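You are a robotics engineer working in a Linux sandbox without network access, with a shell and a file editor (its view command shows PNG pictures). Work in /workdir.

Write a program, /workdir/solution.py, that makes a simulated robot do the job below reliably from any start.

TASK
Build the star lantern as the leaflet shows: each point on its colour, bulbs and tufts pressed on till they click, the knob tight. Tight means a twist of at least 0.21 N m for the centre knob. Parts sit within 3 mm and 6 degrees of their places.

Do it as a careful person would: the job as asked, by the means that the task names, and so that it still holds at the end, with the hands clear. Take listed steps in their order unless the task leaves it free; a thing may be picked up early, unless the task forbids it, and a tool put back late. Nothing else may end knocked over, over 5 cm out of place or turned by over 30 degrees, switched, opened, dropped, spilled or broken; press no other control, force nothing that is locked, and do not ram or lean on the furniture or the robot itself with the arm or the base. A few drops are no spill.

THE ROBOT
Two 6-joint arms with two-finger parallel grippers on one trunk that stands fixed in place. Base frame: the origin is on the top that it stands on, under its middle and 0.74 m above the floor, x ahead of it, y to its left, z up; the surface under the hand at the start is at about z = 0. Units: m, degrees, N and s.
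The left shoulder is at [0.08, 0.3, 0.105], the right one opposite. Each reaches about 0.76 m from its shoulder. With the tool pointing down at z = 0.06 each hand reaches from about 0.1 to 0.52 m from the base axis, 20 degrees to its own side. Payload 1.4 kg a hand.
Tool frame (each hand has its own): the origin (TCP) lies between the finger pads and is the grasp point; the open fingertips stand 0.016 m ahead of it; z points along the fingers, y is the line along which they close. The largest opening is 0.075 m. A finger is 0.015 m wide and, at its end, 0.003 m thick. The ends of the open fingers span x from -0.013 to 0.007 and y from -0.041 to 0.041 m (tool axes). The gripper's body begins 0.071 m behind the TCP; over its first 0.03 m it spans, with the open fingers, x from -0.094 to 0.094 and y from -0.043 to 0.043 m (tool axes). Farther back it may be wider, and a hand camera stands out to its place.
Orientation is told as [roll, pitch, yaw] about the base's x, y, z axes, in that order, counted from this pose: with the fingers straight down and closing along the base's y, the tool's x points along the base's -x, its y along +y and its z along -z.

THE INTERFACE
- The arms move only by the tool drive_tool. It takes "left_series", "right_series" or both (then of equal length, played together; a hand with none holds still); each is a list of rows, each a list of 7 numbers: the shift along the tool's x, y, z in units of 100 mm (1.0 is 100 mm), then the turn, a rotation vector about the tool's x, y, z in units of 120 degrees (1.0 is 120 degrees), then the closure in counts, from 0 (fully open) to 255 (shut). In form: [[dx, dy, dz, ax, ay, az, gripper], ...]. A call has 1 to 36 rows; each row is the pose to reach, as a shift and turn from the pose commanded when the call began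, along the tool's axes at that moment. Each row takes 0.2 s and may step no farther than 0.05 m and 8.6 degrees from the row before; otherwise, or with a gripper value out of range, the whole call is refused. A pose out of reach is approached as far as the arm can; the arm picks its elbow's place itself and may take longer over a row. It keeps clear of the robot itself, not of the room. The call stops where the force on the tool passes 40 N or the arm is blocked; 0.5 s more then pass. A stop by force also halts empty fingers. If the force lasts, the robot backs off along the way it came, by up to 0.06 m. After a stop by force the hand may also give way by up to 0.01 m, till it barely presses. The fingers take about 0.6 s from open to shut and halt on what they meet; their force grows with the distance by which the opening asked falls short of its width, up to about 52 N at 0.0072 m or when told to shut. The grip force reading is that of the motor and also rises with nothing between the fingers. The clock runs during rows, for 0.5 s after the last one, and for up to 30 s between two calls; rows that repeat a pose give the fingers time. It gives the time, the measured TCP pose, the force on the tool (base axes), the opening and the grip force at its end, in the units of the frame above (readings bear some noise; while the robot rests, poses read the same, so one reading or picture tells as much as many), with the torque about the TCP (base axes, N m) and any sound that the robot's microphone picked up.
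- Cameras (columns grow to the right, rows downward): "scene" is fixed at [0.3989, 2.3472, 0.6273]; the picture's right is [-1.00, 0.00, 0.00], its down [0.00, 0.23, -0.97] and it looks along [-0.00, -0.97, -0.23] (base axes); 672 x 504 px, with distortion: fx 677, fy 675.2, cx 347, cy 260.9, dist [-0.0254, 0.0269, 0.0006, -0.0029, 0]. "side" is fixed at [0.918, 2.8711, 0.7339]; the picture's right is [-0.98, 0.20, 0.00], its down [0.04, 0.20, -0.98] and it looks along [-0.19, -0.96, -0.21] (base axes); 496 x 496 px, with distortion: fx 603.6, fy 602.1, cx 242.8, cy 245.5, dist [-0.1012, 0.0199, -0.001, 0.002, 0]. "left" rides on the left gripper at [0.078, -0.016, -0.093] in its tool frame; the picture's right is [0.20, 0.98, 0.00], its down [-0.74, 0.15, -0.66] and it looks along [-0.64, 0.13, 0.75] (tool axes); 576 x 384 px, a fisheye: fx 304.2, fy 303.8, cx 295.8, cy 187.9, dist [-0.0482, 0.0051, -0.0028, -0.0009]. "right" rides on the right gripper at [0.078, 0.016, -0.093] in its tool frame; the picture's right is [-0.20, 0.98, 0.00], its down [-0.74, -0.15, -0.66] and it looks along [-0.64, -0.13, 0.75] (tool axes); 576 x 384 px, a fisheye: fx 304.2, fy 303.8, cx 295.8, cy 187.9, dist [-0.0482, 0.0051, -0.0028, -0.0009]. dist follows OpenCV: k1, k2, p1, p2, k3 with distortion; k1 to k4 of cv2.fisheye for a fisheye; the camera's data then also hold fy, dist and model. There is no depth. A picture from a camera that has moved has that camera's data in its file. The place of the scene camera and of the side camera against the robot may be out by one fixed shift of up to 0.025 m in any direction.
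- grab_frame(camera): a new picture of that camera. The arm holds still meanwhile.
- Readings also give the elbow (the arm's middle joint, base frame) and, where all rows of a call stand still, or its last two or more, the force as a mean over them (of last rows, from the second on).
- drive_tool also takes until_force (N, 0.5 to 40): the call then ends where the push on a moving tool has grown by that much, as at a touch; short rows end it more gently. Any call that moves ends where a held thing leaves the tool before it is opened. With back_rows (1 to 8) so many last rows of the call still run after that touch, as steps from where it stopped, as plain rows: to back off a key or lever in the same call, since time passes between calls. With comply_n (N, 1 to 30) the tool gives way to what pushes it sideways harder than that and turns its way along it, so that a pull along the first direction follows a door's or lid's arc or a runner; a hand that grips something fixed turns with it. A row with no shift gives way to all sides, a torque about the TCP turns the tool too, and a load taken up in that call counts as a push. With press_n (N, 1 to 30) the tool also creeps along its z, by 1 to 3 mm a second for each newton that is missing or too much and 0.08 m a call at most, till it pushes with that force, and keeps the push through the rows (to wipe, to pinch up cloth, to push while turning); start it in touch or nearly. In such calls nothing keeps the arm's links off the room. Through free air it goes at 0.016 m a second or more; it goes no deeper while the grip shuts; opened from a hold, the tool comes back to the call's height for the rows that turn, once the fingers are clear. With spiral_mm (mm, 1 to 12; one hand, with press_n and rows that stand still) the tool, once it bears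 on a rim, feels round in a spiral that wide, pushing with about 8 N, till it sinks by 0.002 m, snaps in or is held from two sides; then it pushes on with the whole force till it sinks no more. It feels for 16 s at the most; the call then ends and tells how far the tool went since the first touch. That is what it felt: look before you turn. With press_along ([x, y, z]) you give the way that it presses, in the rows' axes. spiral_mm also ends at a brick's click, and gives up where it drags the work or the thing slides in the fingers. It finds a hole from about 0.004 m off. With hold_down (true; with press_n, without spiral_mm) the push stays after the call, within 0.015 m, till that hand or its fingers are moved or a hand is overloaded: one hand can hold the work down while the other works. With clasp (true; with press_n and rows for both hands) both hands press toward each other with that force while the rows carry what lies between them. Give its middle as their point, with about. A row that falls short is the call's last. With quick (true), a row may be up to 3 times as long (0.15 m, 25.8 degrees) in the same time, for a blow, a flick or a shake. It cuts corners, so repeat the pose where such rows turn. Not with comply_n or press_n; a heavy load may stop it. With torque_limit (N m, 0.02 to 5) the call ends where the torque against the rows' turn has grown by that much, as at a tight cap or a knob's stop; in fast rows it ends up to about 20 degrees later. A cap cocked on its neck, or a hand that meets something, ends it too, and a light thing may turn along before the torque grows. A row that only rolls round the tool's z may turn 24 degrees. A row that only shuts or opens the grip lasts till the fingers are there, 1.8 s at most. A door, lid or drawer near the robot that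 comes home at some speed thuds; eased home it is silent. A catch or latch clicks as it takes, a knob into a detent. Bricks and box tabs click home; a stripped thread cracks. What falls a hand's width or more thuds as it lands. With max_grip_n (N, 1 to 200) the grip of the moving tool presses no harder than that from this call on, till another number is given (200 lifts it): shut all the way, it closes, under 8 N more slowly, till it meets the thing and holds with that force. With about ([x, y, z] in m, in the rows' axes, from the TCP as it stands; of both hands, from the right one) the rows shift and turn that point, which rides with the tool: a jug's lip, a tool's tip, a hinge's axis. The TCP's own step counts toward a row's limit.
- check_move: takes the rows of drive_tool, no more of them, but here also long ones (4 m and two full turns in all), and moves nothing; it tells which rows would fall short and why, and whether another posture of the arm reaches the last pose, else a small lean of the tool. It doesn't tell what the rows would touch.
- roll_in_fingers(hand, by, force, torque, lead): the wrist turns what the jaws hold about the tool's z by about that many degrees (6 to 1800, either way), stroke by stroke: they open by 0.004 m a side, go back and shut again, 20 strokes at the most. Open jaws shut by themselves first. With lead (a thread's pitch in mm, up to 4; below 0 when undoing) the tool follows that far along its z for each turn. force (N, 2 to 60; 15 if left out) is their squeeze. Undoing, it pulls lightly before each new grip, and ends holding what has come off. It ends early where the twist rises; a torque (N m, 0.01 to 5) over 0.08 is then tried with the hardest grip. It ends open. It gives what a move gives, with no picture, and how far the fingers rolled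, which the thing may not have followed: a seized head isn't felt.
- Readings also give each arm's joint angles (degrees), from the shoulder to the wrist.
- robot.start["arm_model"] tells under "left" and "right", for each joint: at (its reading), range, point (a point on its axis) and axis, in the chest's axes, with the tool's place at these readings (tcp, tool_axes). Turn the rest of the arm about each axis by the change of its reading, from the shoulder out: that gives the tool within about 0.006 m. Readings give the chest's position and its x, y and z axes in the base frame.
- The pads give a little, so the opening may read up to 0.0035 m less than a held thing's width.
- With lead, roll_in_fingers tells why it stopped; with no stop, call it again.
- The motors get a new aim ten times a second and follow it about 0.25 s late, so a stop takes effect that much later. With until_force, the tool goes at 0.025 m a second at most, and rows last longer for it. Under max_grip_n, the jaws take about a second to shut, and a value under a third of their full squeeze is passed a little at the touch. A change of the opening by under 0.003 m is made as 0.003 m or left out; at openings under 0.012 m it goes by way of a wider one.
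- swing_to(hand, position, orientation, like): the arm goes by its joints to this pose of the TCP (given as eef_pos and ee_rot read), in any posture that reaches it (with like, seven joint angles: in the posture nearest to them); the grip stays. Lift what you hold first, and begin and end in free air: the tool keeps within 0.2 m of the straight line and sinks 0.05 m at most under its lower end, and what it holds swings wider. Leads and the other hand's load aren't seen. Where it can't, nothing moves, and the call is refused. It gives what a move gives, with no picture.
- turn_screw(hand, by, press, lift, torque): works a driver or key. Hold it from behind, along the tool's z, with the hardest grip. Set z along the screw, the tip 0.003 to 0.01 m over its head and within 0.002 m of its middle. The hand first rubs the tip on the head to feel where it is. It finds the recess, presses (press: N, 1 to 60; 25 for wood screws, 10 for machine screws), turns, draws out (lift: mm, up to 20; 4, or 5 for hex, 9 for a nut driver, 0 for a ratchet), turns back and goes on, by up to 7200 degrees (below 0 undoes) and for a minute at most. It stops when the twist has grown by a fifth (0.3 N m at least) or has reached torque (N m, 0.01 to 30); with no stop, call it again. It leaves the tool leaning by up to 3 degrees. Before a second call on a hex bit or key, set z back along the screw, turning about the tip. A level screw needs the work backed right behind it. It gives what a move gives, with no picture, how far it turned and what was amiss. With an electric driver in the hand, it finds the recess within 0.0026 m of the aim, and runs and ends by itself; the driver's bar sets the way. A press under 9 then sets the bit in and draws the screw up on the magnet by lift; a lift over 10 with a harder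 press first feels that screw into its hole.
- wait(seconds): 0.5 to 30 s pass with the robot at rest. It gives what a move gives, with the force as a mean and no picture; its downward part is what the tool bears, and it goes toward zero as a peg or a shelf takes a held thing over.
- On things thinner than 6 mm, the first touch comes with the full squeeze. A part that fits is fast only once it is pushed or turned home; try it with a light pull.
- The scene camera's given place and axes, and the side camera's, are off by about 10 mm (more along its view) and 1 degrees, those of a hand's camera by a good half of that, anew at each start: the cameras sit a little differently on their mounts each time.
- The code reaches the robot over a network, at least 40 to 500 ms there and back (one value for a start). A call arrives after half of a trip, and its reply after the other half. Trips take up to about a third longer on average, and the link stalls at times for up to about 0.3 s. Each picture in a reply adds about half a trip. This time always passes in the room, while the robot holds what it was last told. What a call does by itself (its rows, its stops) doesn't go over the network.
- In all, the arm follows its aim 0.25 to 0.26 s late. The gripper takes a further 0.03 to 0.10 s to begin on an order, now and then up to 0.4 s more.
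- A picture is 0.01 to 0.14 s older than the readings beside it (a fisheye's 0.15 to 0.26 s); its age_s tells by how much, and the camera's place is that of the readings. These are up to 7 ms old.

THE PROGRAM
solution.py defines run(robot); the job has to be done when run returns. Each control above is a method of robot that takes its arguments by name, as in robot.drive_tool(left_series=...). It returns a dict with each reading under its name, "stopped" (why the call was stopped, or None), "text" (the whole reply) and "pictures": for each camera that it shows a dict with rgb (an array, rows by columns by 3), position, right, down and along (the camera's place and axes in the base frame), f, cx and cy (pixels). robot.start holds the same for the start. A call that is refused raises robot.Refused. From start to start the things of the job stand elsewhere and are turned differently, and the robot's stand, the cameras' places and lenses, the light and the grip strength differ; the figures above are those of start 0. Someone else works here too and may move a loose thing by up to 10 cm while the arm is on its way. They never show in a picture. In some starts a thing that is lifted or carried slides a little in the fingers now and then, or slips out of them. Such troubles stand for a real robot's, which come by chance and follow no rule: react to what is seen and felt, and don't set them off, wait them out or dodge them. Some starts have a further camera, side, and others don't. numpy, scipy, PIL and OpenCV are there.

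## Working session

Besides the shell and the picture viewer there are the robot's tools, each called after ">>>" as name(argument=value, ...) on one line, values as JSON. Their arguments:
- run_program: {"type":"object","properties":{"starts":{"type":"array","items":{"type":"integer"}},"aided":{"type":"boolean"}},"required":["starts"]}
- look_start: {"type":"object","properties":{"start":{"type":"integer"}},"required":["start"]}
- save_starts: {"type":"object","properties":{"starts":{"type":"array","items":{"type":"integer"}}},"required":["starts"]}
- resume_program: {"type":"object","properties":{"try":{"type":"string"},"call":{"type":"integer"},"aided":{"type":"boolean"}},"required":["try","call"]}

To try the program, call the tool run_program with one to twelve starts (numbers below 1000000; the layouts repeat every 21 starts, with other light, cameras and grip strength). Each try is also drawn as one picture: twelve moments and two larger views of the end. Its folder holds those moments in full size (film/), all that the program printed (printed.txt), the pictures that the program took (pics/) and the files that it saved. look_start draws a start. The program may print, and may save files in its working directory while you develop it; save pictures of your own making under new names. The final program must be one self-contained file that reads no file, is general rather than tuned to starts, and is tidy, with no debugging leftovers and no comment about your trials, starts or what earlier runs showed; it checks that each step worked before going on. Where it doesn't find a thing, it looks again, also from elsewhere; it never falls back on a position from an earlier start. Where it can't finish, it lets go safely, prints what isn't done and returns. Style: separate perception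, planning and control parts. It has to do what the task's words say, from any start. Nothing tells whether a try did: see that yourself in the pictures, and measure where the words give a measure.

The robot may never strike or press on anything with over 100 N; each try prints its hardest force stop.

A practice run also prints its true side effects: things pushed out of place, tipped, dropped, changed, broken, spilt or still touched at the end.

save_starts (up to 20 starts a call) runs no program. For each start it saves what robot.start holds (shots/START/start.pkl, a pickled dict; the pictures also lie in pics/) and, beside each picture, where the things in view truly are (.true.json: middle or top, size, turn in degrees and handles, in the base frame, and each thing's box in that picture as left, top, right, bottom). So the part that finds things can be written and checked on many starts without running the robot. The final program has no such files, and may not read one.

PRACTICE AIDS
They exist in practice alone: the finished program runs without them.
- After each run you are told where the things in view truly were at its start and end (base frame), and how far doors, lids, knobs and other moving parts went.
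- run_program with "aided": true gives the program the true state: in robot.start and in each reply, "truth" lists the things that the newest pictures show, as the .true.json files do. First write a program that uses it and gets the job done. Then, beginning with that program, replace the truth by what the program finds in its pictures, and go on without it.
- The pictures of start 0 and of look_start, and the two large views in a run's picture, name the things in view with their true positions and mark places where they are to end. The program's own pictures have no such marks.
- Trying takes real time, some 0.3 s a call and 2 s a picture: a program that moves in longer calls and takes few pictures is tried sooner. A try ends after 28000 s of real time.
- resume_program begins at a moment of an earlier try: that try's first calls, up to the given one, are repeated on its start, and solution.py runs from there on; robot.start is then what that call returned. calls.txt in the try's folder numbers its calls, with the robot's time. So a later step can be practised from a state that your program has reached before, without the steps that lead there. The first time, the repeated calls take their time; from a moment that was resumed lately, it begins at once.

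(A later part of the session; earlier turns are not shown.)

```bash
cd /workdir; cat parts/45_search.py parts/67_survey.py
```

```text
# =============================================================================
# Perception: finding things and keeping track of them
# =============================================================================

AREA = (-0.15, 0.95), (-0.65, 0.85)
IN_BLOCK, SMALL, LARGE = 6 * MM, 0.02, 0.1
NEW_SPREAD = np.array([0.008, 0.008, 0.0003, 0.002, 0.002, 0.1])
FALLEN_SPREAD = np.array([5 * MM, 5 * MM, 0.5 * MM, 0.2 * DEG, 0.2 * DEG, 15 * DEG])
LEANING_SPREAD = np.array([5 * MM, 5 * MM, 4 * MM, 8 * DEG, 8 * DEG, 15 * DEG])
SLIDE_SPREAD = np.array([3 * MM, 0.2 * MM, 3 * MM, 0.5 * DEG, 5 * DEG, 3 * DEG])
HEADINGS = np.arange(0, 360, 15) * DEG
TURNS = pose(rot=turn(2, HEADINGS))


def in_block(thing):
    upright = thing.kind == "bulb" and not thing.holder and lean_of(thing.pose) < 15 * DEG
    return upright and abs(thing.pose[2, 3] - IN_BLOCK) < 3 * MM


def table_grid(step, area=AREA):
    x, y = np.meshgrid(*[np.arange(low, high, step) for low, high in area])
    return np.c_[x.ravel(), y.ravel(), np.zeros(x.size)]


def votes(world, views, spots, places):
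    """How well colour spots agree with the views, for each place (-0.5 to 0.5). Of a stack of spots the palest counts."""
    total, weight = np.zeros(len(places)), np.full(len(places), 0.4)
    count = sum(len(points) for points, _ in spots)
    for view in views:
        distance = np.linalg.norm(places[:, :3, 3] - world.camera(view)[:3, 3], axis=1)
        nearness = np.minimum(0.3 / distance, 1.2) ** 2 / count
        for points, colour in spots:
            pixels, seen = world.in_sight(view, apply(places, points.reshape(-1, 3)).reshape(len(places), len(points), -1, 3))
            shares, seen = view.picture.sample(view.picture.colours[COLOURS.index(colour)], pixels).min(2), seen.all(2)
            total += nearness * (seen * (shares - 0.5)).sum(1)
            weight += nearness * seen.sum(1)
    return total / weight


def over_cloud(points, cloud, margin):
    """Which points lie over a convex cloud, or within margin of it."""
    sides = half_spaces(cloud[:, :2])
    return (points[:, :2] @ sides[:, :2].T + sides[:, 2]).max(1) < margin


def taken(things, points, margin=0.0):
    """Which points lie over one of these things, or within margin of it."""
    out = np.zeros(len(points), bool)
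    for thing in things:
        for body in [circle(0.145)] if thing.kind == "frame" else thing.shape.bodies:
            out |= over_cloud(points, apply(thing.pose, body), margin)
    return out


def on_top(things, cells):
    """The cells, lifted onto whatever of these things stands there."""
    for cloud in (apply(thing.pose, body) for thing in things for body in thing.shape.bodies):
        cells = np.maximum(cells, np.where(over_cloud(cells, cloud, 0)[:, None], [-9, -9, cloud[:, 2].max()], -9))
    return cells


def top_spots(thing, rest):
    """The colour spots that show from above of a thing in a resting pose, and of the tops of the large parts on it."""
    eye, parts = apply(inverse(rest), 10 * UP[None])[0], [part for part in thing.mounted if part.kind in RESTING]
    spots = thing.shape.spots + [(apply(part.seat, p), c) for part in parts for p, c in part.shape.spots[:1]]
    for shape, back in [(thing.shape, pose())] + [(part.shape, inverse(part.seat)) for part in parts]:
        spots = [(p[~hidden(apply(back, p + 2 * MM * unit(eye)), apply(back, eye[None])[0], shape.faces)], c) for p, c in spots]
        spots = [(p, c) for p, c in spots if len(p) and c != "dark"]
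    return [(apply(rest, p), c) for p, c in spots]


def appearance(thing, rest):
    """A thing in a resting pose: a key spot near its middle, its colour spots, and spots close by and far off that lack its colour."""
    shape, spots = thing.shape, top_spots(thing, rest)
    points, colour = min(spots, key=lambda group: np.hypot(*group[0].T[:2]).min())
    key = (circle(0.008, 0.02, 3), "white") if thing.kind == "frame" else (points[[np.hypot(*points.T[:2]).argmin()]] * UP, colour)
    corners = apply(rest, shape.corners)
    rim, directions = along(outline(corners * [1, 1, 0], UP), shape.radius / 2.5)
    rim, height = rim + np.cross(directions, UP) * (2 * MM + grid_step(thing) / 2), corners[:, 2].max()
    wide = circle(np.hypot(*corners.T[:2]).max() + 0.4 * height, 0.3 * height, 12)
    return key, spots, (np.stack([rim, rim + UP * height], 1), colour), (wide, colour)


def candidates(world, views, thing, rest, cells):
    """The likeliest places of a thing that lies in a resting pose on one of the cells, best first."""
    shape, step = thing.shape, grid_step(thing)
    key, spots, close, wide = appearance(thing, rest)
    turning = not shape.round or abs(rest[2, 2]) < 0.5
    terms = [(1, spots + shape.halo)] + ([] if shape.radius > LARGE else [(-0.6, [close]), (-0.8 * shape.round, [wide])])

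    def merit(places, stride=1):
        return sum(weight * votes(world, views, [(p[::stride], c) for p, c in group], places) for weight, group in terms if weight)

    sign, key = (-1, (circle(0.06, 0.04, 8), "wood")) if len(thing.landmarks) > 1 else (1, key)
    score = sign * votes(world, views, [key], pose(cells)) if len(cells) else np.zeros(0)
    cells, score = cells[score > 0], score[score > 0]
    if not len(cells):
        return
    if shape.radius < LARGE:
        score -= votes(world, views, [(wide[0][::2], wide[1])], pose(cells))
    cells = cells[np.argsort(-score)[:2500 if shape.radius > LARGE else 500]]
    places = (pose(cells[:, None]) @ TURNS[:None if turning else 1]).reshape(-1, 4, 4)
    for stride in (4, 1):
        score = merit(places, stride)
        best = np.argsort(-score)[:600]
        places, score = places[best], score[best]
    nearby = np.array(list(itertools.product((-1, -0.5, 0, 0.5, 1), repeat=3))) * [step, step, 12 * DEG * turning]
    nearby, found = flat_pose(*np.unique(nearby, axis=0).T), []
    for place in places[score > 0.05 - 0.1 * bool(thing.mounted)]:
        if all(np.linalg.norm(difference(place, other) * [1, 1, 1, 0, 0, 2 * step * (not shape.round)]) > 3 * step for other in found):
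            found.append(place)
            score = merit(place @ nearby)
            weights = np.exp(70 * (score - score.max()))
            middle = np.average(np.c_[nearby[:, :2, 3], yaw_of(nearby)], axis=0, weights=weights)
            yield place @ flat_pose(*middle)


def grid_step(thing):
    return np.clip(thing.shape.radius / 3.5, 3.5 * MM, 15 * MM)


def expected(world, view, thing):
    """Whether enough of a thing should show in a view to be worth a fit."""
    place = world.relative(view, thing)[0]
    if np.linalg.norm(place[:3, 3]) > min(0.3 + 8 * thing.shape.radius, 0.8):
        return False
    points = apply(place, thing.shape.edges(inverse(place)[:3, 3])[0][::3])
    seen = view.picture.inside(view.picture.project(points))
    seen[seen] = ~world.cover(view, thing)(points[seen])
    return seen.mean() > (0.06 if thing.mounted else 0.3 if thing.shape.radius > 0.1 or thing.seat is not None else 0.55)


def track(world, view, thing):
    """Fits a thing in a view, and takes the fit in if it is good. A held part may have slid."""
    def slid():
        return np.linalg.norm(np.cross(fit.twist[:3], unit(fit.start[:3, 3]))) > 1.5 * MM or np.linalg.norm(fit.twist[3:]) > 5 * DEG

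    fit, slopes = world.fit(view, thing)
    if thing.holder and (slid() or not fit.good):
        before, first = world.snapshot(), fit
        world.loosen(thing, SLIDE_SPREAD)
        fit, slopes = world.fit(view, thing)
        if not (fit.good and slid() and fit.match > max(0.7, first.match - 0.03)):
            world.restore(before)
            fit = first
        log("slide?", fit is not first, fit.twist * ([1000] * 3 + [1 / DEG] * 3))
    log_fit(world, view, thing, fit)
    if fit.good:
        world.correct(slopes, fit.info, fit.pull)
    return fit


def confirm(world, views, thing):
    """Fits a thing in the views that should show it, the nearest first."""
    pairs = [(view, part) for view in views for part in thing.landmarks if expected(world, view, part)]
    pairs.sort(key=lambda pair: np.linalg.norm(world.relative(*pair)[0][:3, 3]))
    return [track(world, view, part) for view, part in pairs]


def buried(world, thing):
    """Whether the core of a loose part reaches into a thing that is no smaller."""
    corners = apply(thing.pose, thing.shape.corners)
    core = 0.4 * corners + 0.6 * corners.mean(0)
    others = [t for t in world.standing(but=thing) if t.kind != "block" and t.shape.radius >= thing.shape.radius]
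    return thing.seat is None and any((apply(inverse(t.pose), core) @ faces[:, :3].T + faces[:, 3]).max(1).min() < -MM
                                      for t in others for faces in t.shape.faces)


def flanked(world, views, thing):
    """Whether the table shows beside a thing that could be mistaken for the floor beyond the table's edge."""
    return max((votes(world, views, [(flank, "wood")], thing.pose[None])[0] for flank in thing.shape.flanks), default=1) > 0.08


def try_at(world, views, thing, place, spread):
    """Puts a thing at a place and fits it in the views; once more from there if only some of them agree."""
    before = world.snapshot()
    world.put(thing, place, spread)
    fits = confirm(world, views, thing)
    if len({fit.good for fit in fits}) < 2:
        return fits
    place = thing.pose
    world.restore(before)
    world.put(thing, place, spread)
    return confirm(world, views, thing)


def proof(world, views, thing, place, spread):
    """By how much the views bear out a thing near a place (above 0 if they do), and the pose that they give it."""
    before = world.snapshot()
    fits = try_at(world, views, thing, place, spread)
    agreed, impossible, place = sum(fit.good for fit in fits), buried(world, thing) or not flanked(world, views, thing), thing.pose
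    world.restore(before)
    if impossible or not fits:
        return -1.0, place
    match = (sum(fit.match for fit in fits) + 0.275) / (len(fits) + 0.5) - 0.25 * max(0.7 - np.mean([fit.tint for fit in fits]), 0)
    doubtful = 3 * agreed <= len(fits) or agreed < min(len(views), 2) - (agreed == len(fits))
    return match - (0.5 if thing.shape.radius > LARGE and not thing.landmarks[1:] else 0.69) - 0.5 * doubtful, place


def usual_places(world, views, thing, cells, count):
    """Places at which a thing may stand on the table, or a bulb in its block."""
    others = [t for t in world.standing(but=thing) if t.kind != "block" and t.shape.radius >= thing.shape.radius]
    rest = pose(UP * IN_BLOCK * (thing.kind == "bulb"))
    for place in itertools.islice(candidates(world, views, thing, rest, cells[~taken(others, cells, 6 * MM)]), count):
        yield place @ rest


def fallen_places(world, views, thing, cells, count):
    """Places at which a thing may lie in any of its rests, on the table or on top of other things."""
    others = world.standing(but=thing)
    cells = cells[~taken([t for t in others if t.kind == "leaflet" or t.shape.radius < SMALL], cells, 4 * MM)]
    cells = on_top([t for t in others if t.kind != "leaflet"], cells)
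    for seat in SEATS[thing.name] if thing.kind in RESTING else ():
        yield next(t for t in others if t.kind == "frame").pose @ seat
    for rest in [pose()] * (thing.kind != "bulb") + thing.shape.rests:
        spins = TURNS[::3] if thing.shape.round and abs(rest[2, 2]) < 0.99 else TURNS[:1]
        for place in itertools.islice(candidates(world, views, thing, rest, cells), count):
            yield from place @ spins @ rest


def propped(thing, place):
    """Poses in which a thing is tilted out of a resting pose toward one side or another, as by something under it."""
    for heading in HEADINGS[::4]:
        tilted = nudged(place, 13 * DEG * np.array([0, 0, 0, np.cos(heading), np.sin(heading), 0]))
        yield shifted(tilted, -UP * np.diff(apply(np.array([place, tilted]), thing.shape.corners)[..., 2].min(1)))


def offers_for(world, views, thing, area, count, fallen):
    """Places at which a thing may be, as (merit, guess, spread, fitted pose), the best first."""
    def offer(places, spread, handicap):
        for place in places:
            merit, fitted = proof(world, views, thing, place, spread)
            offers.append((merit - handicap, place, spread, fitted))
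        offers.sort(key=lambda entry: -entry[0])

    cells, offers = table_grid(grid_step(thing), area), []
    offer(usual_places(world, views, thing, cells, count + 4), NEW_SPREAD * [1, 1, 1, 1, 1, not thing.shape.round], 0)
    if fallen:
        offer(fallen_places(world, views, thing, cells, count + 2), FALLEN_SPREAD, 0.02)
        best = [entry[1] for entry in offers[:count + 7]]
        offer(best, LEANING_SPREAD, 0.07)
    if fallen and thing.kind == "point":
        offer((tilted for place in best[:4] if offers[0][0] < 0.03 for tilted in propped(thing, place)), LEANING_SPREAD, 0.07)
        offer([entry[3] @ TURNED_OVER for entry in offers[:2]], LEANING_SPREAD, 0.07)
    return offers


def find(world, views, things, area=AREA, fallen=False):
    """Looks for things of one kind in the views, and takes those that they bear out best into the world."""
    missing = [thing for thing in things if thing.pose is None]
    offers = offers_for(world, views, missing[0], area, len(missing), fallen) if missing else []
    log_offers(offers)
    for merit, place, spread, _ in offers:
        if merit > 0 and missing:
            before = world.snapshot()
            try_at(world, views, missing[0], place, spread)
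            if buried(world, missing[0]):
                world.restore(before)
            else:
                missing.pop(0)
    for thing in world.standing():
        if thing.shape.radius < SMALL and buried(world, thing):
            world.forget(thing)
    return not missing


# =============================================================================
# Looking round
# =============================================================================

class Survey:
    """Finds things by looking where the table has not been seen well yet."""

    def __init__(self, rig, area=AREA, fallen=False):
        self.rig, self.world, self.area, self.fallen = rig, rig.world, area, fallen
        self.cells = table_grid((area[0][1] - area[0][0]) / 28, area) + UP * 0.02
        self.seen = np.zeros(len(self.cells))
        self.views, self.doubts = [], 0

    def take(self, arm):
        """Takes a picture; it also has to show the frame at its place, once that is known."""
        view, frame = arm.view(), self.rig.frame
        self.views = self.views[-23:] + [view]
        self.seen = np.maximum(self.seen, sight(self.world, view, self.world.camera(view), self.cells))
        if frame.pose is not None:
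            fits = confirm(self.world, [view], frame)
            self.doubts = 0 if any(fit.good for fit in fits) else self.doubts + bool(fits)
            if self.doubts > 1:
                raise Missing(frame)
        return view

    def interest(self):
        """How much each cell is worth a look: nothing behind the wall, under the frame or out of reach."""
        worth = ~taken([t for t in self.world.standing() if t.kind == "leaflet" or t.kind == "frame" and not self.fallen], self.cells)
        worth &= np.hypot(self.cells[:, 0] - 0.06, np.abs(self.cells[:, 1]) - 0.3) < 0.85
        if self.rig.leaflet.pose is not None:
            worth &= apply(inverse(self.rig.leaflet.pose), self.cells)[:, 0] < 0.2
        centre = (0.4, 0.1) if self.rig.frame.pose is None else self.rig.frame.pose[:2, 3]
        return worth * np.clip((0.7 - np.linalg.norm(self.cells[:, :2] - centre, axis=1)) / 0.2, 0.05, 1)

    def explore(self, arms):
        """Takes the one picture that shows the most that is new."""
        offers, interest = [], self.interest()
        for arm in arms:
            angles, cameras = lookouts(self.rig.room(arm, SEARCH_FLOOR), self.rig.rng)
            gains = (sight(self.world, self.rig.samples[arm.hand], cameras[:250], self.cells) - self.seen).clip(0) @ interest
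            gains /= effort(arm.angles, angles[:250])
            offers.append((gains.max(initial=0), arm, angles[np.argsort(-gains)]))
        _, arm, choices = max(offers, key=lambda offer: offer[0])
        with suppress(Trouble):
            self.rig.go(arm, choices, SEARCH_FLOOR)
        return self.take(arm)

    def find_large(self, thing, arms, tries):
        """Looks for the frame or the leaflet, in one picture after another."""
        for view in self.views[::-1] + [None] * tries:
            if find(self.world, [view or self.explore(arms)], [thing], self.area):
                return True
            if view is None and (self.interest() @ (self.seen > 0.2)) > 0.9 * self.interest().sum():
                self.seen *= 0.3
        return False

    def knocked_away(self):
        """Gives up the places of loose parts that several pictures do not show there; returns those parts."""
        gone, before = [], self.world.snapshot()
        for thing in self.world.standing():
            if thing.name in SEATS and thing.seat is None:
                self.world.loosen(thing, 2 * NUDGE)
                fits = confirm(self.world, self.views[-8:], thing)
                gone += [thing] * (len(fits) > 1 and not any(fit.good for fit in fits))
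        self.world.restore(before)
        for thing in gone:
            self.world.forget(thing)
        log("!! knocked away", [thing.name for thing in gone])
        return gone

    def find_small(self, things, arms, batches):
        """Looks for parts, with more pictures for as long as one is missing; also for others that a fall has hit."""
        sought = list(things)
        for count in batches:
            for _ in range(count):
                self.explore(arms)
            sought += [thing for thing in self.knocked_away() if thing not in sought] if self.fallen else []
            for name in dict.fromkeys(thing.name for thing in sought):
                missing = [thing for thing in sought if thing.name == name and thing.pose is None]
                find(self.world, self.views, missing, self.area, self.fallen)
                for thing in missing:
                    if self.fallen and thing.pose is not None:
                        self.inspect(thing, arms)
            if all(thing.pose is not None for thing in things):
                return True
            self.seen *= 0.5
        return False

    def inspect(self, thing, arms):
        """Looks at a thing from close by and from several sides, and finds it anew in those pictures alone."""
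        rig, views = self.rig, []
        for _ in range(4):
            eyes = [self.world.camera(view)[:3, 3] for view in views]
            offers = [(*close_ups(self.world, rig.room(arm), rig.samples[arm.hand], thing, eyes, rig.rng), arm) for arm in arms]
            choices, _, arm = max(offers, key=lambda offer: offer[1].max(initial=0))
            with suppress(Trouble):
                rig.go(arm, choices)
            views.append(self.take(arm))
        area = apply(thing.pose, thing.shape.corners).mean(0)[:2, None] + np.array([-1, 1]) * (0.025 + thing.shape.radius / 2)
        self.world.forget(thing)
        log_views(self.world, views, thing, area)
        find(self.world, views, [thing], area, fallen=True)

    def calibrate(self, arm, count):
        """Learns an arm's errors from pictures of the frame taken in different postures."""
        for _ in range(count):
            with suppress(Trouble):
                self.rig.face(arm, self.rig.frame, self.rig.samples[arm.hand])
            self.take(arm)
        with suppress(Trouble):
            self.rig.park(arm, SEARCH_FLOOR)


def place_block(rig):
    """The block lies under the row of bulbs that stand in it."""
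    row = np.array([thing.pose[:3, 3] for thing in rig.world.standing() if in_block(thing)])
    if len(row) > 1 and (rig.block.pose is None or not taken([rig.block], row).all()):
        direction = np.linalg.svd(row - row.mean(0))[2][0]
        rig.world.put(rig.block, flat_pose(*row.mean(0)[:2], bearing(direction)), np.zeros(6))


def find_all(rig, survey):
    world, arms = rig.world, list(rig.arms.values())
    for thing in (rig.frame, rig.leaflet):
        if not survey.find_large(thing, arms, 24):
            raise Trouble(f"the {thing.name} is not to be seen")
    for arm in arms:
        survey.calibrate(arm, 5)
    world.loosen(rig.leaflet, NEW_SPREAD)
    confirm(world, survey.views, rig.leaflet)
    survey.find_small([thing for thing in world.things if thing.name in SEATS], arms, (9, 5, 5, 5, 5))
    place_block(rig)
    for thing in world.things:
        thing.home = None if thing.pose is None else thing.pose[:3, 3]


def look_round(rig):
    """Calibrates both arms and finds all things; begins anew if the frame is moved meanwhile."""
    survey = Survey(rig)
    for arm in rig.arms.values():
        rig.samples[arm.hand] = survey.take(arm)
        rig.world.fit_mount(rig.samples[arm.hand])
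    for arm in rig.arms.values():
        arm.travel([arm.angles, PARKED])
    for _ in range(3):
        with suppress(Missing):
            return find_all(rig, survey)
        log("!! frame moved in survey")
        survey = Survey(rig)
        for thing in rig.world.things:
            if thing is not rig.leaflet:
                rig.world.forget(thing)
    return find_all(rig, survey)


def look_for(rig, things, near=None):
    """Finds things of one kind anew: first round a place, then on the whole table."""
    arms = list(rig.arms.values())
    for area in ([near[:2, None] + [-0.17, 0.17]] if near is not None else []) + [AREA]:
        survey = Survey(rig, area, fallen=True)
        if things[0] is rig.frame:
            found = survey.find_large(rig.frame, arms, 10)
            if found:
                survey.calibrate(rig.arms[survey.views[-1].hand], 2)
        else:
            found = survey.find_small(things, arms, (12, 8, 8) if area is AREA else (4, 4))
        if found:
            break
    if things[0].kind == "bulb":
        place_block(rig)
    if all(thing.pose is None for thing in things):
        raise Trouble(f"the {things[0].name} is not to be seen")
```

```bash
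cd /workdir; cat parts/50_room.py parts/52_views.py parts/55_grips.py
```

```text
# =============================================================================
# Planning: free room and routes
# =============================================================================

# Balls that fill one finger, row by row: z, first and last x, distance from the pad, radius (mm).
FINGER_ROWS = ((11.5, -6, 6, 1.5, 2.5), (6, -10, 5, 2, 3), (-1, -16, 4, 3, 3.5), (-9, -22, 3, 4, 4.5),
               (-19, -29, 1, 6, 6.5), (-31, -38, -1, 9, 9), (-45, -48, -4, 12, 11.5), (-63, -80, -5, 14, 14))
JOINT_EFFORT = np.array([2, 2, 1.5, 1, 0.7, 0.5])
SPARE = 3 * MM


def hand_balls(side, opening, coarse=False):
    """Balls (x, y, z, radius) that fill the hand, in the tool's axes."""
    balls = [(x, s * (opening / MM / 2 + y), z, r) for z, back, front, y, r in FINGER_ROWS for s in (-1, 1)
             for x in np.linspace(back, front, int((front - back) / (1.6 * r)) + 2)]
    if coarse:
        balls = [(-10, 0, -20, 55), (-50, 0, -55, 60)]
    balls += [(x, y, -84, 24) for x in (-72, -44, -12) for y in (-24, 24)]
    balls += [(-44, 0, -125, 33), (-44, 0, -165, 35), (79, -16 * side, -94, 19), (50, -10 * side, -112, 18), (12, 0, -120, 20)]
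    return np.array(balls) * MM


def load_balls(thing, held):
    """Small balls on the underside and the corners of a thing that has the pose held in the tool's axes."""
    points = apply(held, np.vstack([cover_of(thing.shape.corners), thing.shape.corners[::3]]))
    return np.c_[points, np.zeros(len(points))]


def arm_balls(chain, angles, carried):
    """Centres and radii of the balls that the tool carries, followed by those of the arm."""
    places, rots = chain.links(angles)
    motor = rots[3][..., 0] * 0.06
    arm = [places[3], places[3] + motor, places[3] - motor] + [places[1] + (places[2] - places[1]) * s for s in (1, 0.66, 0.33, 0)]
    centres = np.concatenate([apply(pose(places[4], rots[5]), carried[:, :3]), np.stack(arm, -2)], -2)
    return centres, np.r_[carried[:, 3], 0.04, 0.035, 0.035, 0.045, 0.04, 0.04, 0.05]


def whole_arm(chain, angles, opening):
    """Centres and radii of balls that roughly fill an arm from its foot to its fingers."""
    centres, radii = arm_balls(chain, angles, hand_balls(chain.side, opening, coarse=True))
    shoulder, elbow = chain.links(angles)[0][:2]
    upper = np.vstack([np.linspace(chain.base * [1, 1, 0], shoulder, 3), np.linspace(shoulder, elbow, 6)[1:-1]])
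    return np.vstack([centres, upper]), np.r_[radii, np.full(len(upper), 0.038)]


def from_segment(points, a, b):
    a, b = np.asarray(a, float)[..., None, :], np.asarray(b, float)[..., None, :]
    share = np.clip(((points - a) * (b - a)).sum(-1) / ((b - a) ** 2).sum(-1), 0, 1)
    return np.linalg.norm(points - a - share[..., None] * (b - a), axis=-1)


class Room:
    """The room that one arm has among the things, the other arm and the robot's body.

    The arm keeps above floor, and near the trunk for as long as the wall is not found.
    A grip has to leave a gap of spare to all things.
    """

    ENOUGH, NEAR = 0.035, np.array([0.39, 0.43])

    def __init__(self, world, hand, opening, other, load=None, ignore=(), floor=0.0, spare=SPARE):
        self.arm, self.other, self.floor, self.spare = world.arms[hand], other, floor, spare
        self.walled = any(thing.kind == "leaflet" and thing.pose is None for thing in world.things)
        self.carried = hand_balls(self.arm.chain.side, opening)
        self.laden, self.margin = load is not None, 0.022 if load is None else 0.017
        if self.laden:
            self.carried = np.vstack([self.carried, load])
        self.obstacles = [(thing.shape, thing.pose) for thing in world.standing() if thing not in ignore]

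    def body_gap(self, angles):
        """The distance from the robot's own body, by a rough model of it."""
        chain = self.arm.chain
        centres, radii = arm_balls(chain, angles, self.carried)
        places = chain.links(angles)[0]
        own = np.minimum(from_segment(centres, chain.base * [1, 1, 0], chain.base) - 0.045,
                         from_segment(centres, places[0], places[1]) - 0.042)
        own[..., -4:] = 1
        plates = np.linalg.norm((np.abs(centres * [1, chain.side, 1] - [0.06, 0.3, 0]) - [0.035, 0.1, 0.02]).clip(0), axis=-1)
        mast = np.minimum(from_segment(centres, (-0.007, 0, 0), (-0.007, 0, 0.055)) - 0.05,
                          from_segment(centres, (0, 0, 0.05), (-0.18, 0, 0.6)) - 0.028)
        return (np.minimum(np.minimum(own, plates), mast) - radii).min(-1)

    def gap(self, angles):
        """The distance from the table, the things and the other arm, up to ENOUGH."""
        centres, radii = arm_balls(self.arm.chain, angles, self.carried)
        points, radii = apply(self.arm.base, centres.reshape(-1, 3)), np.tile(radii, len(centres))
        gaps = np.minimum(points[:, 2] - radii - self.floor, self.ENOUGH)
        if self.walled:
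            gaps = np.minimum(gaps, (self.NEAR - np.abs(points[:, :2])).min(1) - radii)
        for shape, place in self.obstacles:
            near = np.flatnonzero(np.linalg.norm(points - place[:3, 3], axis=1) < shape.extent + radii + self.ENOUGH)
            local = apply(inverse(place), points[near])
            low = local[:, 2] < shape.height + radii[near] + self.ENOUGH
            near, local = near[low], local[low]
            for faces in shape.faces if len(near) else ():
                gaps[near] = np.minimum(gaps[near], (local @ faces[:, :3].T + faces[:, 3]).max(1) - radii[near])
        for centre, radius in zip(*self.other):
            gaps = np.minimum(gaps, np.linalg.norm(points - centre, axis=1) - radii - radius - 0.02)
        return gaps.reshape(len(centres), -1).min(1)

    def clearance(self, angles):
        return np.minimum(self.gap(angles), self.body_gap(angles))

    def any_nodes(self, start, goal, spread, rng):
        """Joint values scattered round the straight way."""
        chain = self.arm.chain
        nodes = start + (goal - start) * rng.uniform(-0.2, 1.2, (400, 1)).clip(0, 1)
        nodes += rng.normal(0, spread, (400, 6)) * rng.uniform(0.3, 1, (400, 1)) * [0.6, 1, 1, 1, 1, 1]
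        return np.clip(nodes, np.maximum(chain.low + 6 * DEG, [-9, -9, 28 * DEG, -9, -1.2, -9]),
                       np.minimum(chain.high - 6 * DEG, [9, 9, 9, 9, 1.2, 9]))

    def level_nodes(self, start, goal, rng):
        """Joint values round the straight way at which the tool leans as at the goal, and is not much higher."""
        chain = self.arm.chain
        ends, tools = chain.tool(np.array([start, goal])), chain.tool(self.any_nodes(start, goal, 0.4, rng).repeat(3, 0))
        tools[:, 2, 3] = rng.uniform(ends[:, 2, 3].min(), ends[:, 2, 3].max() + 0.06, len(tools))
        tools[:, :3, :3] = turn(2, bearing(tools[:, :3, 1]) - bearing(ends[1, :3, 1])) @ ends[1, :3, :3]
        nodes, margins = chain.solve(tools)
        return nodes[margins > 2 * DEG]

    def route(self, start, goal, rng):
        """Joint waypoints of a short free way from start to goal, or None. A load stays level if it can."""
        ends = np.array([start, goal])
        slack, ups = self.clearance(ends) - 0.002, self.arm.chain.tool(ends)[:, 2, :3]

        def free(a, b, lean):
            steps = np.linspace(a, b, int(np.abs(a - b).max() / (2 * DEG)) + 2)
            if np.linalg.norm(self.arm.chain.tool(steps)[:, 2, :3] - ups[1], axis=1).max() > np.linalg.norm(ups[0] - ups[1]) + lean:
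                return False
            relief = slack + 0.06 * np.abs(steps[:, None] - ends).max(2)
            return np.all(self.clearance(steps) > np.minimum(relief.min(1), self.margin))

        for spread, lean in [(None, 10 * DEG), (None, 20 * DEG)] * self.laden + [(0.25, np.inf), (0.5, np.inf), (0.8, np.inf)]:
            if free(start, goal, lean):
                return ends
            nodes = self.any_nodes(start, goal, spread, rng) if spread else self.level_nodes(start, goal, rng)
            nodes = np.vstack([ends, nodes[self.clearance(nodes) > self.margin + 0.005][:120]])
            way = shortest_way(nodes, partial(free, lean=lean))
            if way is not None:
                return way
        return None


def shortest_way(nodes, free):
    """The shortest chain of joint values from the first node to the second whose every step is free; or None."""
    lengths = np.linalg.norm((nodes[:, None] - nodes) * JOINT_EFFORT, axis=2) ** 1.1 + 0.1
    proven = set()
    for _ in range(120):
        before = dijkstra(lengths, indices=1, return_predecessors=True)[1]
        way = [0]
        while way[-1] != 1 and before[way[-1]] >= 0:
            way.append(before[way[-1]])
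        if way[-1] != 1:
            break
        for a, b in sorted(set(itertools.pairwise(way)) - proven):
            if not free(nodes[a], nodes[b]):
                lengths[a, b] = lengths[b, a] = 0
                break
            proven.add((a, b))
        else:
            return nodes[way]
    return None


# =============================================================================
# Planning: where to look from
# =============================================================================

def sight(world, sample, cameras, points):
    """How well each camera pose shows each point (0 to 1); sample is any view by that camera."""
    local = apply(inverse(cameras), points)
    pixels, distance = sample.picture.project(local), np.linalg.norm(local, axis=-1)
    seen = sample.picture.inside(pixels, 20) & (sample.picture.sample(world.hand_mask(sample), pixels) == 0)
    steep = (cameras[..., None, 2, 3] - points[:, 2]) / distance
    return seen * np.clip(0.28 / distance, 0, 1) ** 2 * np.clip(steep / 0.6, 0, 1)


def lookouts(room, rng, count=2500):
    """Free joint values at which the camera looks down on the table, and its poses there."""
    arm = room.arm
    angles = rng.uniform([-100, -45, 35, 15, -50, -110], [100, 70, 140, 85, 50, 110], (count, 6)) * DEG
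    tools = arm.tool(angles)
    cameras = tools @ arm.mount
    keep = np.flatnonzero((tools[:, 2, 3] > 0.07) & (cameras[:, 2, 3] < 0.42) & (cameras[:, 2, 2] < -0.35))
    keep = keep[room.clearance(angles[keep]) > 0.03]
    return angles[keep], cameras[keep]


def close_ups(world, room, sample, thing, earlier, rng, count=4000):
    """Free joint values for looking at a thing from close by, and their worth after looks from the earlier eyes."""
    corners = apply(thing.pose, thing.shape.corners)
    middle = corners.mean(0)
    tools = pose(middle + rng.uniform([-0.15, -0.15, 0.04], [0.15, 0.15, 0.18], (count, 3)),
                 tool_turn(rng.uniform(0, 2 * np.pi, count), rng.uniform(-25, 55, count) * DEG))
    angles, margins = room.arm.solve(tools)
    keep = np.flatnonzero(margins > 4 * DEG)
    cameras = tools[keep] @ room.arm.mount
    rays = cameras[:, :3, 3] - middle
    worth = sight(world, sample, cameras, corners[::3]).mean(1) ** 4 / np.linalg.norm(rays, axis=1).clip(0.12 + 1.6 * thing.shape.radius)
    for eye in earlier:
        worth *= np.linalg.norm(unit(rays) - unit(eye - middle), axis=1)
    best = np.argsort(-worth)[:200]
    best = best[room.clearance(angles[keep[best]]) > 0.025] if len(best) else best
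    return angles[keep[best]], worth[best]


def effort(start, angles):
    return 1 + 0.25 * np.linalg.norm((angles - start) * JOINT_EFFORT, axis=-1)


def lookouts_on(world, room, sample, start, thing, rng):
    """Lookouts on a thing, first those that are near and tell the most about its place and the arm's errors."""
    angles, cameras = lookouts(room, rng)
    quality = sight(world, sample, cameras, apply(thing.pose, thing.shape.corners[::7])).mean(1)
    best = np.argsort(-quality)[:40]
    doubts = []
    for q in angles[best]:
        slopes = world.relative(View(sample.hand, None, q, sample.lag, sample.opening), thing)[1] * np.repeat([1, 0.2], 3)[:, None]
        doubts.append(np.linalg.slogdet(np.eye(6) + slopes @ world.cov @ slopes.T / MM ** 2)[1])
    return angles[best[np.argsort(-np.array(doubts) * quality[best] / effort(start, angles[best]))]]


# =============================================================================
# Planning: grips
# =============================================================================

# How each kind is held: height of the fingertips on it, its width there (mm), and the squeeze (N).
GRIPS = {"bulb": (13.0, 18.0, 30), "point": (50.0, 15.7, 50), "rosette": (8.0, 27.7, 40),
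         "knob": (3.5, 29.8, 50), "tuft": (6.0, 27.0, 30), "frame": (62.0, 7.5, 25)}
FINGERTIPS = np.array([FINGER["tip"], FINGER["tip_back"]]) * [MM, 0, MM]
PAD, HEEL = np.array([0, 0, 9 * MM]), np.array([[-92 * MM, 0, -53 * MM]])
PITCHES = np.arange(-150, 151, 5) * DEG


def grip_pose(kind, heading, pitch):
    """The tool's pose in the axes of a part that it holds."""
    rot = tool_turn(heading, pitch)
    place = -rot @ PAD
    place[..., 2] = GRIPS[kind][0] * MM - (rot @ FINGERTIPS.T)[..., 2, :].min(-1)
    return pose(place, rot)


def above_table(tool):
    """A tool pose, raised if its fingertips would touch the table."""
    return shifted(tool, UP * max(3 * MM - apply(tool, FINGERTIPS)[:, 2].min(), 0))


def squeezed(held):
    """A part's pose in the tool's axes once the pads have drawn its axis between them."""
    axis = held[:3, 2]
    held = pose(PAD, Rotation.from_rotvec(np.cross(axis, unit(axis * [1, 0, 1]))).as_matrix()) @ pose(-PAD) @ held
    return shifted(held, [0, -held[1, 3], 0])


def tipped(thing):
    return lean_of(thing.pose) > 30 * DEG


def upside_down(thing):
    return thing.kind == "point" and lean_of(thing.pose) > 120 * DEG


def approach_opening(thing):
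    """How far the fingers open for a thing; less for a fallen one, which may lie close to others."""
    return (GRIPS[thing.kind][1] + (11 if tipped(thing) and not thing.holder else 18)) * MM


def rise_of(kind):
    """How far the hand comes straight down on a part."""
    return 0.06 if kind == "point" else 0.04


def pitch_of(tools):
    return np.arctan2(-tools[..., 2, 0], -tools[..., 2, 2])


def tool_costs(room, tools, rise):
    """How awkward it is for one arm to come down by rise on each tool pose; inf where it fails."""
    low, low_margin = room.arm.solve(shifted(tools, UP * 0.008))
    high, high_margin = room.arm.solve(shifted(tools, UP * rise))
    margin = np.minimum(low_margin, high_margin)
    costs = np.full(margin.shape, np.inf)
    ok = margin > 2.5 * DEG
    if ok.any():
        gap = np.minimum(room.gap(low[ok]), room.gap(high[ok]) - 0.004)
        body = np.minimum(room.body_gap(low[ok]), room.body_gap(high[ok]))
        cost = ((pitch_of(tools[ok]) - 10 * DEG) / (35 * DEG)) ** 2
        cost += (low[ok][:, 4] / (45 * DEG)) ** 2 + (low[ok][:, 5] / (130 * DEG)) ** 2
        cost += 3 * np.exp(-margin[ok] / (4 * DEG)) + 12 * np.exp(-gap / 0.004) + 8 * np.exp(-body / 0.014)
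        costs[ok] = np.where((gap > room.spare) & (body > 0), cost, np.inf)
    return costs


def hold_costs(room, tools, rise):
    """The same for a hand that grips: its fingers have to close level, and it must not lean onto the table."""
    ok = (np.abs(tools[..., 2, 1]) < 0.18) & (np.abs(pitch_of(tools) - 12 * DEG) < 56 * DEG)
    ok[ok] = apply(tools[ok], HEEL)[:, 0, 2] > 2 * MM
    costs = np.full(ok.shape, np.inf)
    costs[ok] = tool_costs(room, tools[ok], rise)
    return costs


def grip_costs(room, kind, places, rise=None):
    """The cost of each grip (pitch by heading) on a part at each place."""
    return hold_costs(room, places[..., None, None, :, :] @ grip_pose(kind, HEADINGS, PITCHES[:, None]), rise or rise_of(kind))


def too_slanted(kind, pitch):
    """Whether a kind has to be pressed on, and the wrist cannot do so at that pitch."""
    return (kind in PRESSED) & (np.abs(pitch - 12 * DEG) > 36 * DEG)


def with_first_turn(kind, costs):
    """Costs by heading at a seat; the knob also needs the headings of its first turn."""
    return np.max([np.roll(costs, k, -1) for k in range(4 if kind == "knob" else 1)], axis=0)


def staging_spots(world, thing, rest):
    """Places between the things at which one of them can be set down in a rest, and the turns in which it fits at each."""
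    cells = table_grid(0.045, zip(world.homes.min(0)[:2], world.homes.max(0)[:2]))
    cells = cells[over_cloud(cells, world.homes, 0.02)]
    places = pose(cells[:, None]) @ TURNS @ rest
    points = apply(pose(cells[:, None]) @ TURNS, cover_of(apply(rest, thing.shape.corners))).reshape(-1, 3)
    blocked = taken(world.standing(but=thing), points, 0.02) | (np.hypot(*points.T[:2]) < 0.08)
    blocked |= np.all(np.abs(np.abs(points[:, :2]) - [0.06, 0.3]) < [0.07, 0.125], axis=1)
    fits = ~blocked.reshape(len(cells), len(HEADINGS), -1).any(2)
    return places[fits.any(1)], fits[fits.any(1)]


def lying_rests(thing):
    """The rests of a thing on its side, first the one that is most like its present pose."""
    return sorted((rest for rest in thing.shape.rests if abs(rest[2, 2]) < 0.5), key=lambda rest: -rest[2, :3] @ thing.pose[2, :3])


@dataclass(eq=False)
class Transfer:
    """One carry of a part: the hand, its grip in the part's axes, and the staging place unless it goes to its seat."""

    hand: str
    pitch: float
    grip: np.ndarray
    staging: np.ndarray | None
    cost: float


@dataclass
class Stroke:
    """How a hand turns the knob: from a heading, clockwise by sweep."""

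    hand: str
    pitch: float
    heading: float
    sweep: float


def shunned(hand, failed):
    """Extra costs, by pitch, of grips like those of the plans that have failed."""
    return sum((1.5 * (np.abs(PITCHES - plan.pitch) < 8 * DEG) for plan in failed if plan and plan.hand == hand), 0 * PITCHES)


EXTRA_CARRY = 2.5


def stagings(world, rooms, thing, yaw):
    """Poses in which a thing can be set down to be gripped anew, and the costs of its grips there by hand."""
    places, costs = [], []
    for turns, fits in zip(*staging_spots(world, thing, flat_pose(0, 0, yaw))):
        first = np.array([grip_costs(room, thing.kind, turns[0]) for room in rooms.values()])
        places += list(turns[fits])
        costs += [np.roll(first, -k, -1) for k in np.flatnonzero(fits)]
    for rest in lying_rests(thing)[:int(tipped(thing))]:
        spots = list(zip(*staging_spots(world, thing, rest)))
        for turns, fits in spots[::len(spots) // 25 + 1]:
            places += list(turns[fits])
            costs += list(np.stack([grip_costs(room, thing.kind, turns[fits]) for room in rooms.values()], 1))
    return np.array(places), np.array(costs, np.float32)


def plan_transfer(world, picking, rooms, thing, goal, failed=()):
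    """The first carry of the easiest way to bring a thing to goal, over staging spots if need be; or None.

    The arms' rooms in picking hold for the first grip, those in rooms from then on.
    """
    def costs_at(place, rooms=rooms):
        return np.array([grip_costs(room, thing.kind, place) for room in rooms.values()])

    def any_way(costs):
        return np.broadcast_to(costs.min(-1, keepdims=True), costs.shape) if thing.shape.round else costs

    source = costs_at(thing.pose, picking) + np.array([shunned(hand, failed) for hand in rooms])[..., None]
    onward = at_goal = any_way(with_first_turn(thing.kind, costs_at(goal))) + 2 * EXTRA_CARRY * too_slanted(thing.kind, PITCHES)[:, None]
    if (source + onward).min() > EXTRA_CARRY + 1:
        places, staged = stagings(world, rooms, thing, yaw_of(goal))
        for _ in range(3 if len(places) else 0):
            extra = EXTRA_CARRY * (1 + 3 * (thing.kind == "bulb") * (places[:, 2, 2] > 0.5))
            via = any_way(staged) + (extra + (any_way(staged) + onward).min((1, 2, 3)))[:, None, None, None]
            onward = np.minimum(at_goal, via.min(0))
    total = source + onward
    if not np.isfinite(total.min()):
        return None
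    best = hand, pitch, heading = np.unravel_index(total.argmin(), total.shape)
    staging = places[via[:, hand, pitch, heading].argmin()] if onward[best] < at_goal[best] else None
    return Transfer(list(rooms)[hand], PITCHES[pitch], grip_pose(thing.kind, HEADINGS[heading], PITCHES[pitch]), staging, total.min())


def easiest_turn(room, thing, place, at_seat):
    """The pose at a place that is the easiest for the hand that holds a thing; None if it cannot get there."""
    places = place @ (TURNS if thing.shape.round else TURNS[:1])
    costs = hold_costs(room, places @ inverse(thing.pose), rise_of(thing.kind))
    costs = with_first_turn(thing.kind, costs) if at_seat else costs
    return places[costs.argmin()] if np.isfinite(costs.min()) else None


def easiest_spot(world, room, thing):
    """The free pose on the table that is the easiest for the hand that holds a thing, upright if it can be; or None."""
    for rest in [pose()] + lying_rests(thing):
        places, fits = staging_spots(world, thing, rest)
        places = (places[fits][:, None] @ TURNS[::12 if thing.shape.round else 24]).reshape(-1, 4, 4)
        costs = hold_costs(room, places @ inverse(thing.pose), rise_of(thing.kind))
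        if np.isfinite(costs).any():
            return places[costs.argmin()]
    return None


def plan_stroke(rooms, knob, failed=()):
    """The best stroke for turning the knob; or None."""
    offers = []
    for hand, room in rooms.items():
        costs = grip_costs(room, knob.kind, pose(knob.pose[:3, 3]), rise=0.015)
        for pitch, row, extra in zip(PITCHES, costs, shunned(hand, failed)):
            for first, heading in enumerate(HEADINGS):
                run = list(itertools.takewhile(lambda cost: cost < 6.5, np.roll(row[::-1], first + 1)[:14]))
                if len(run) > 2:
                    offers.append((len(run) - 1.5 * (np.mean(run) + extra), Stroke(hand, pitch, heading, (len(run) - 1) * HEADINGS[1])))
    return max(offers, key=lambda offer: offer[0], default=(0, None))[1]
```

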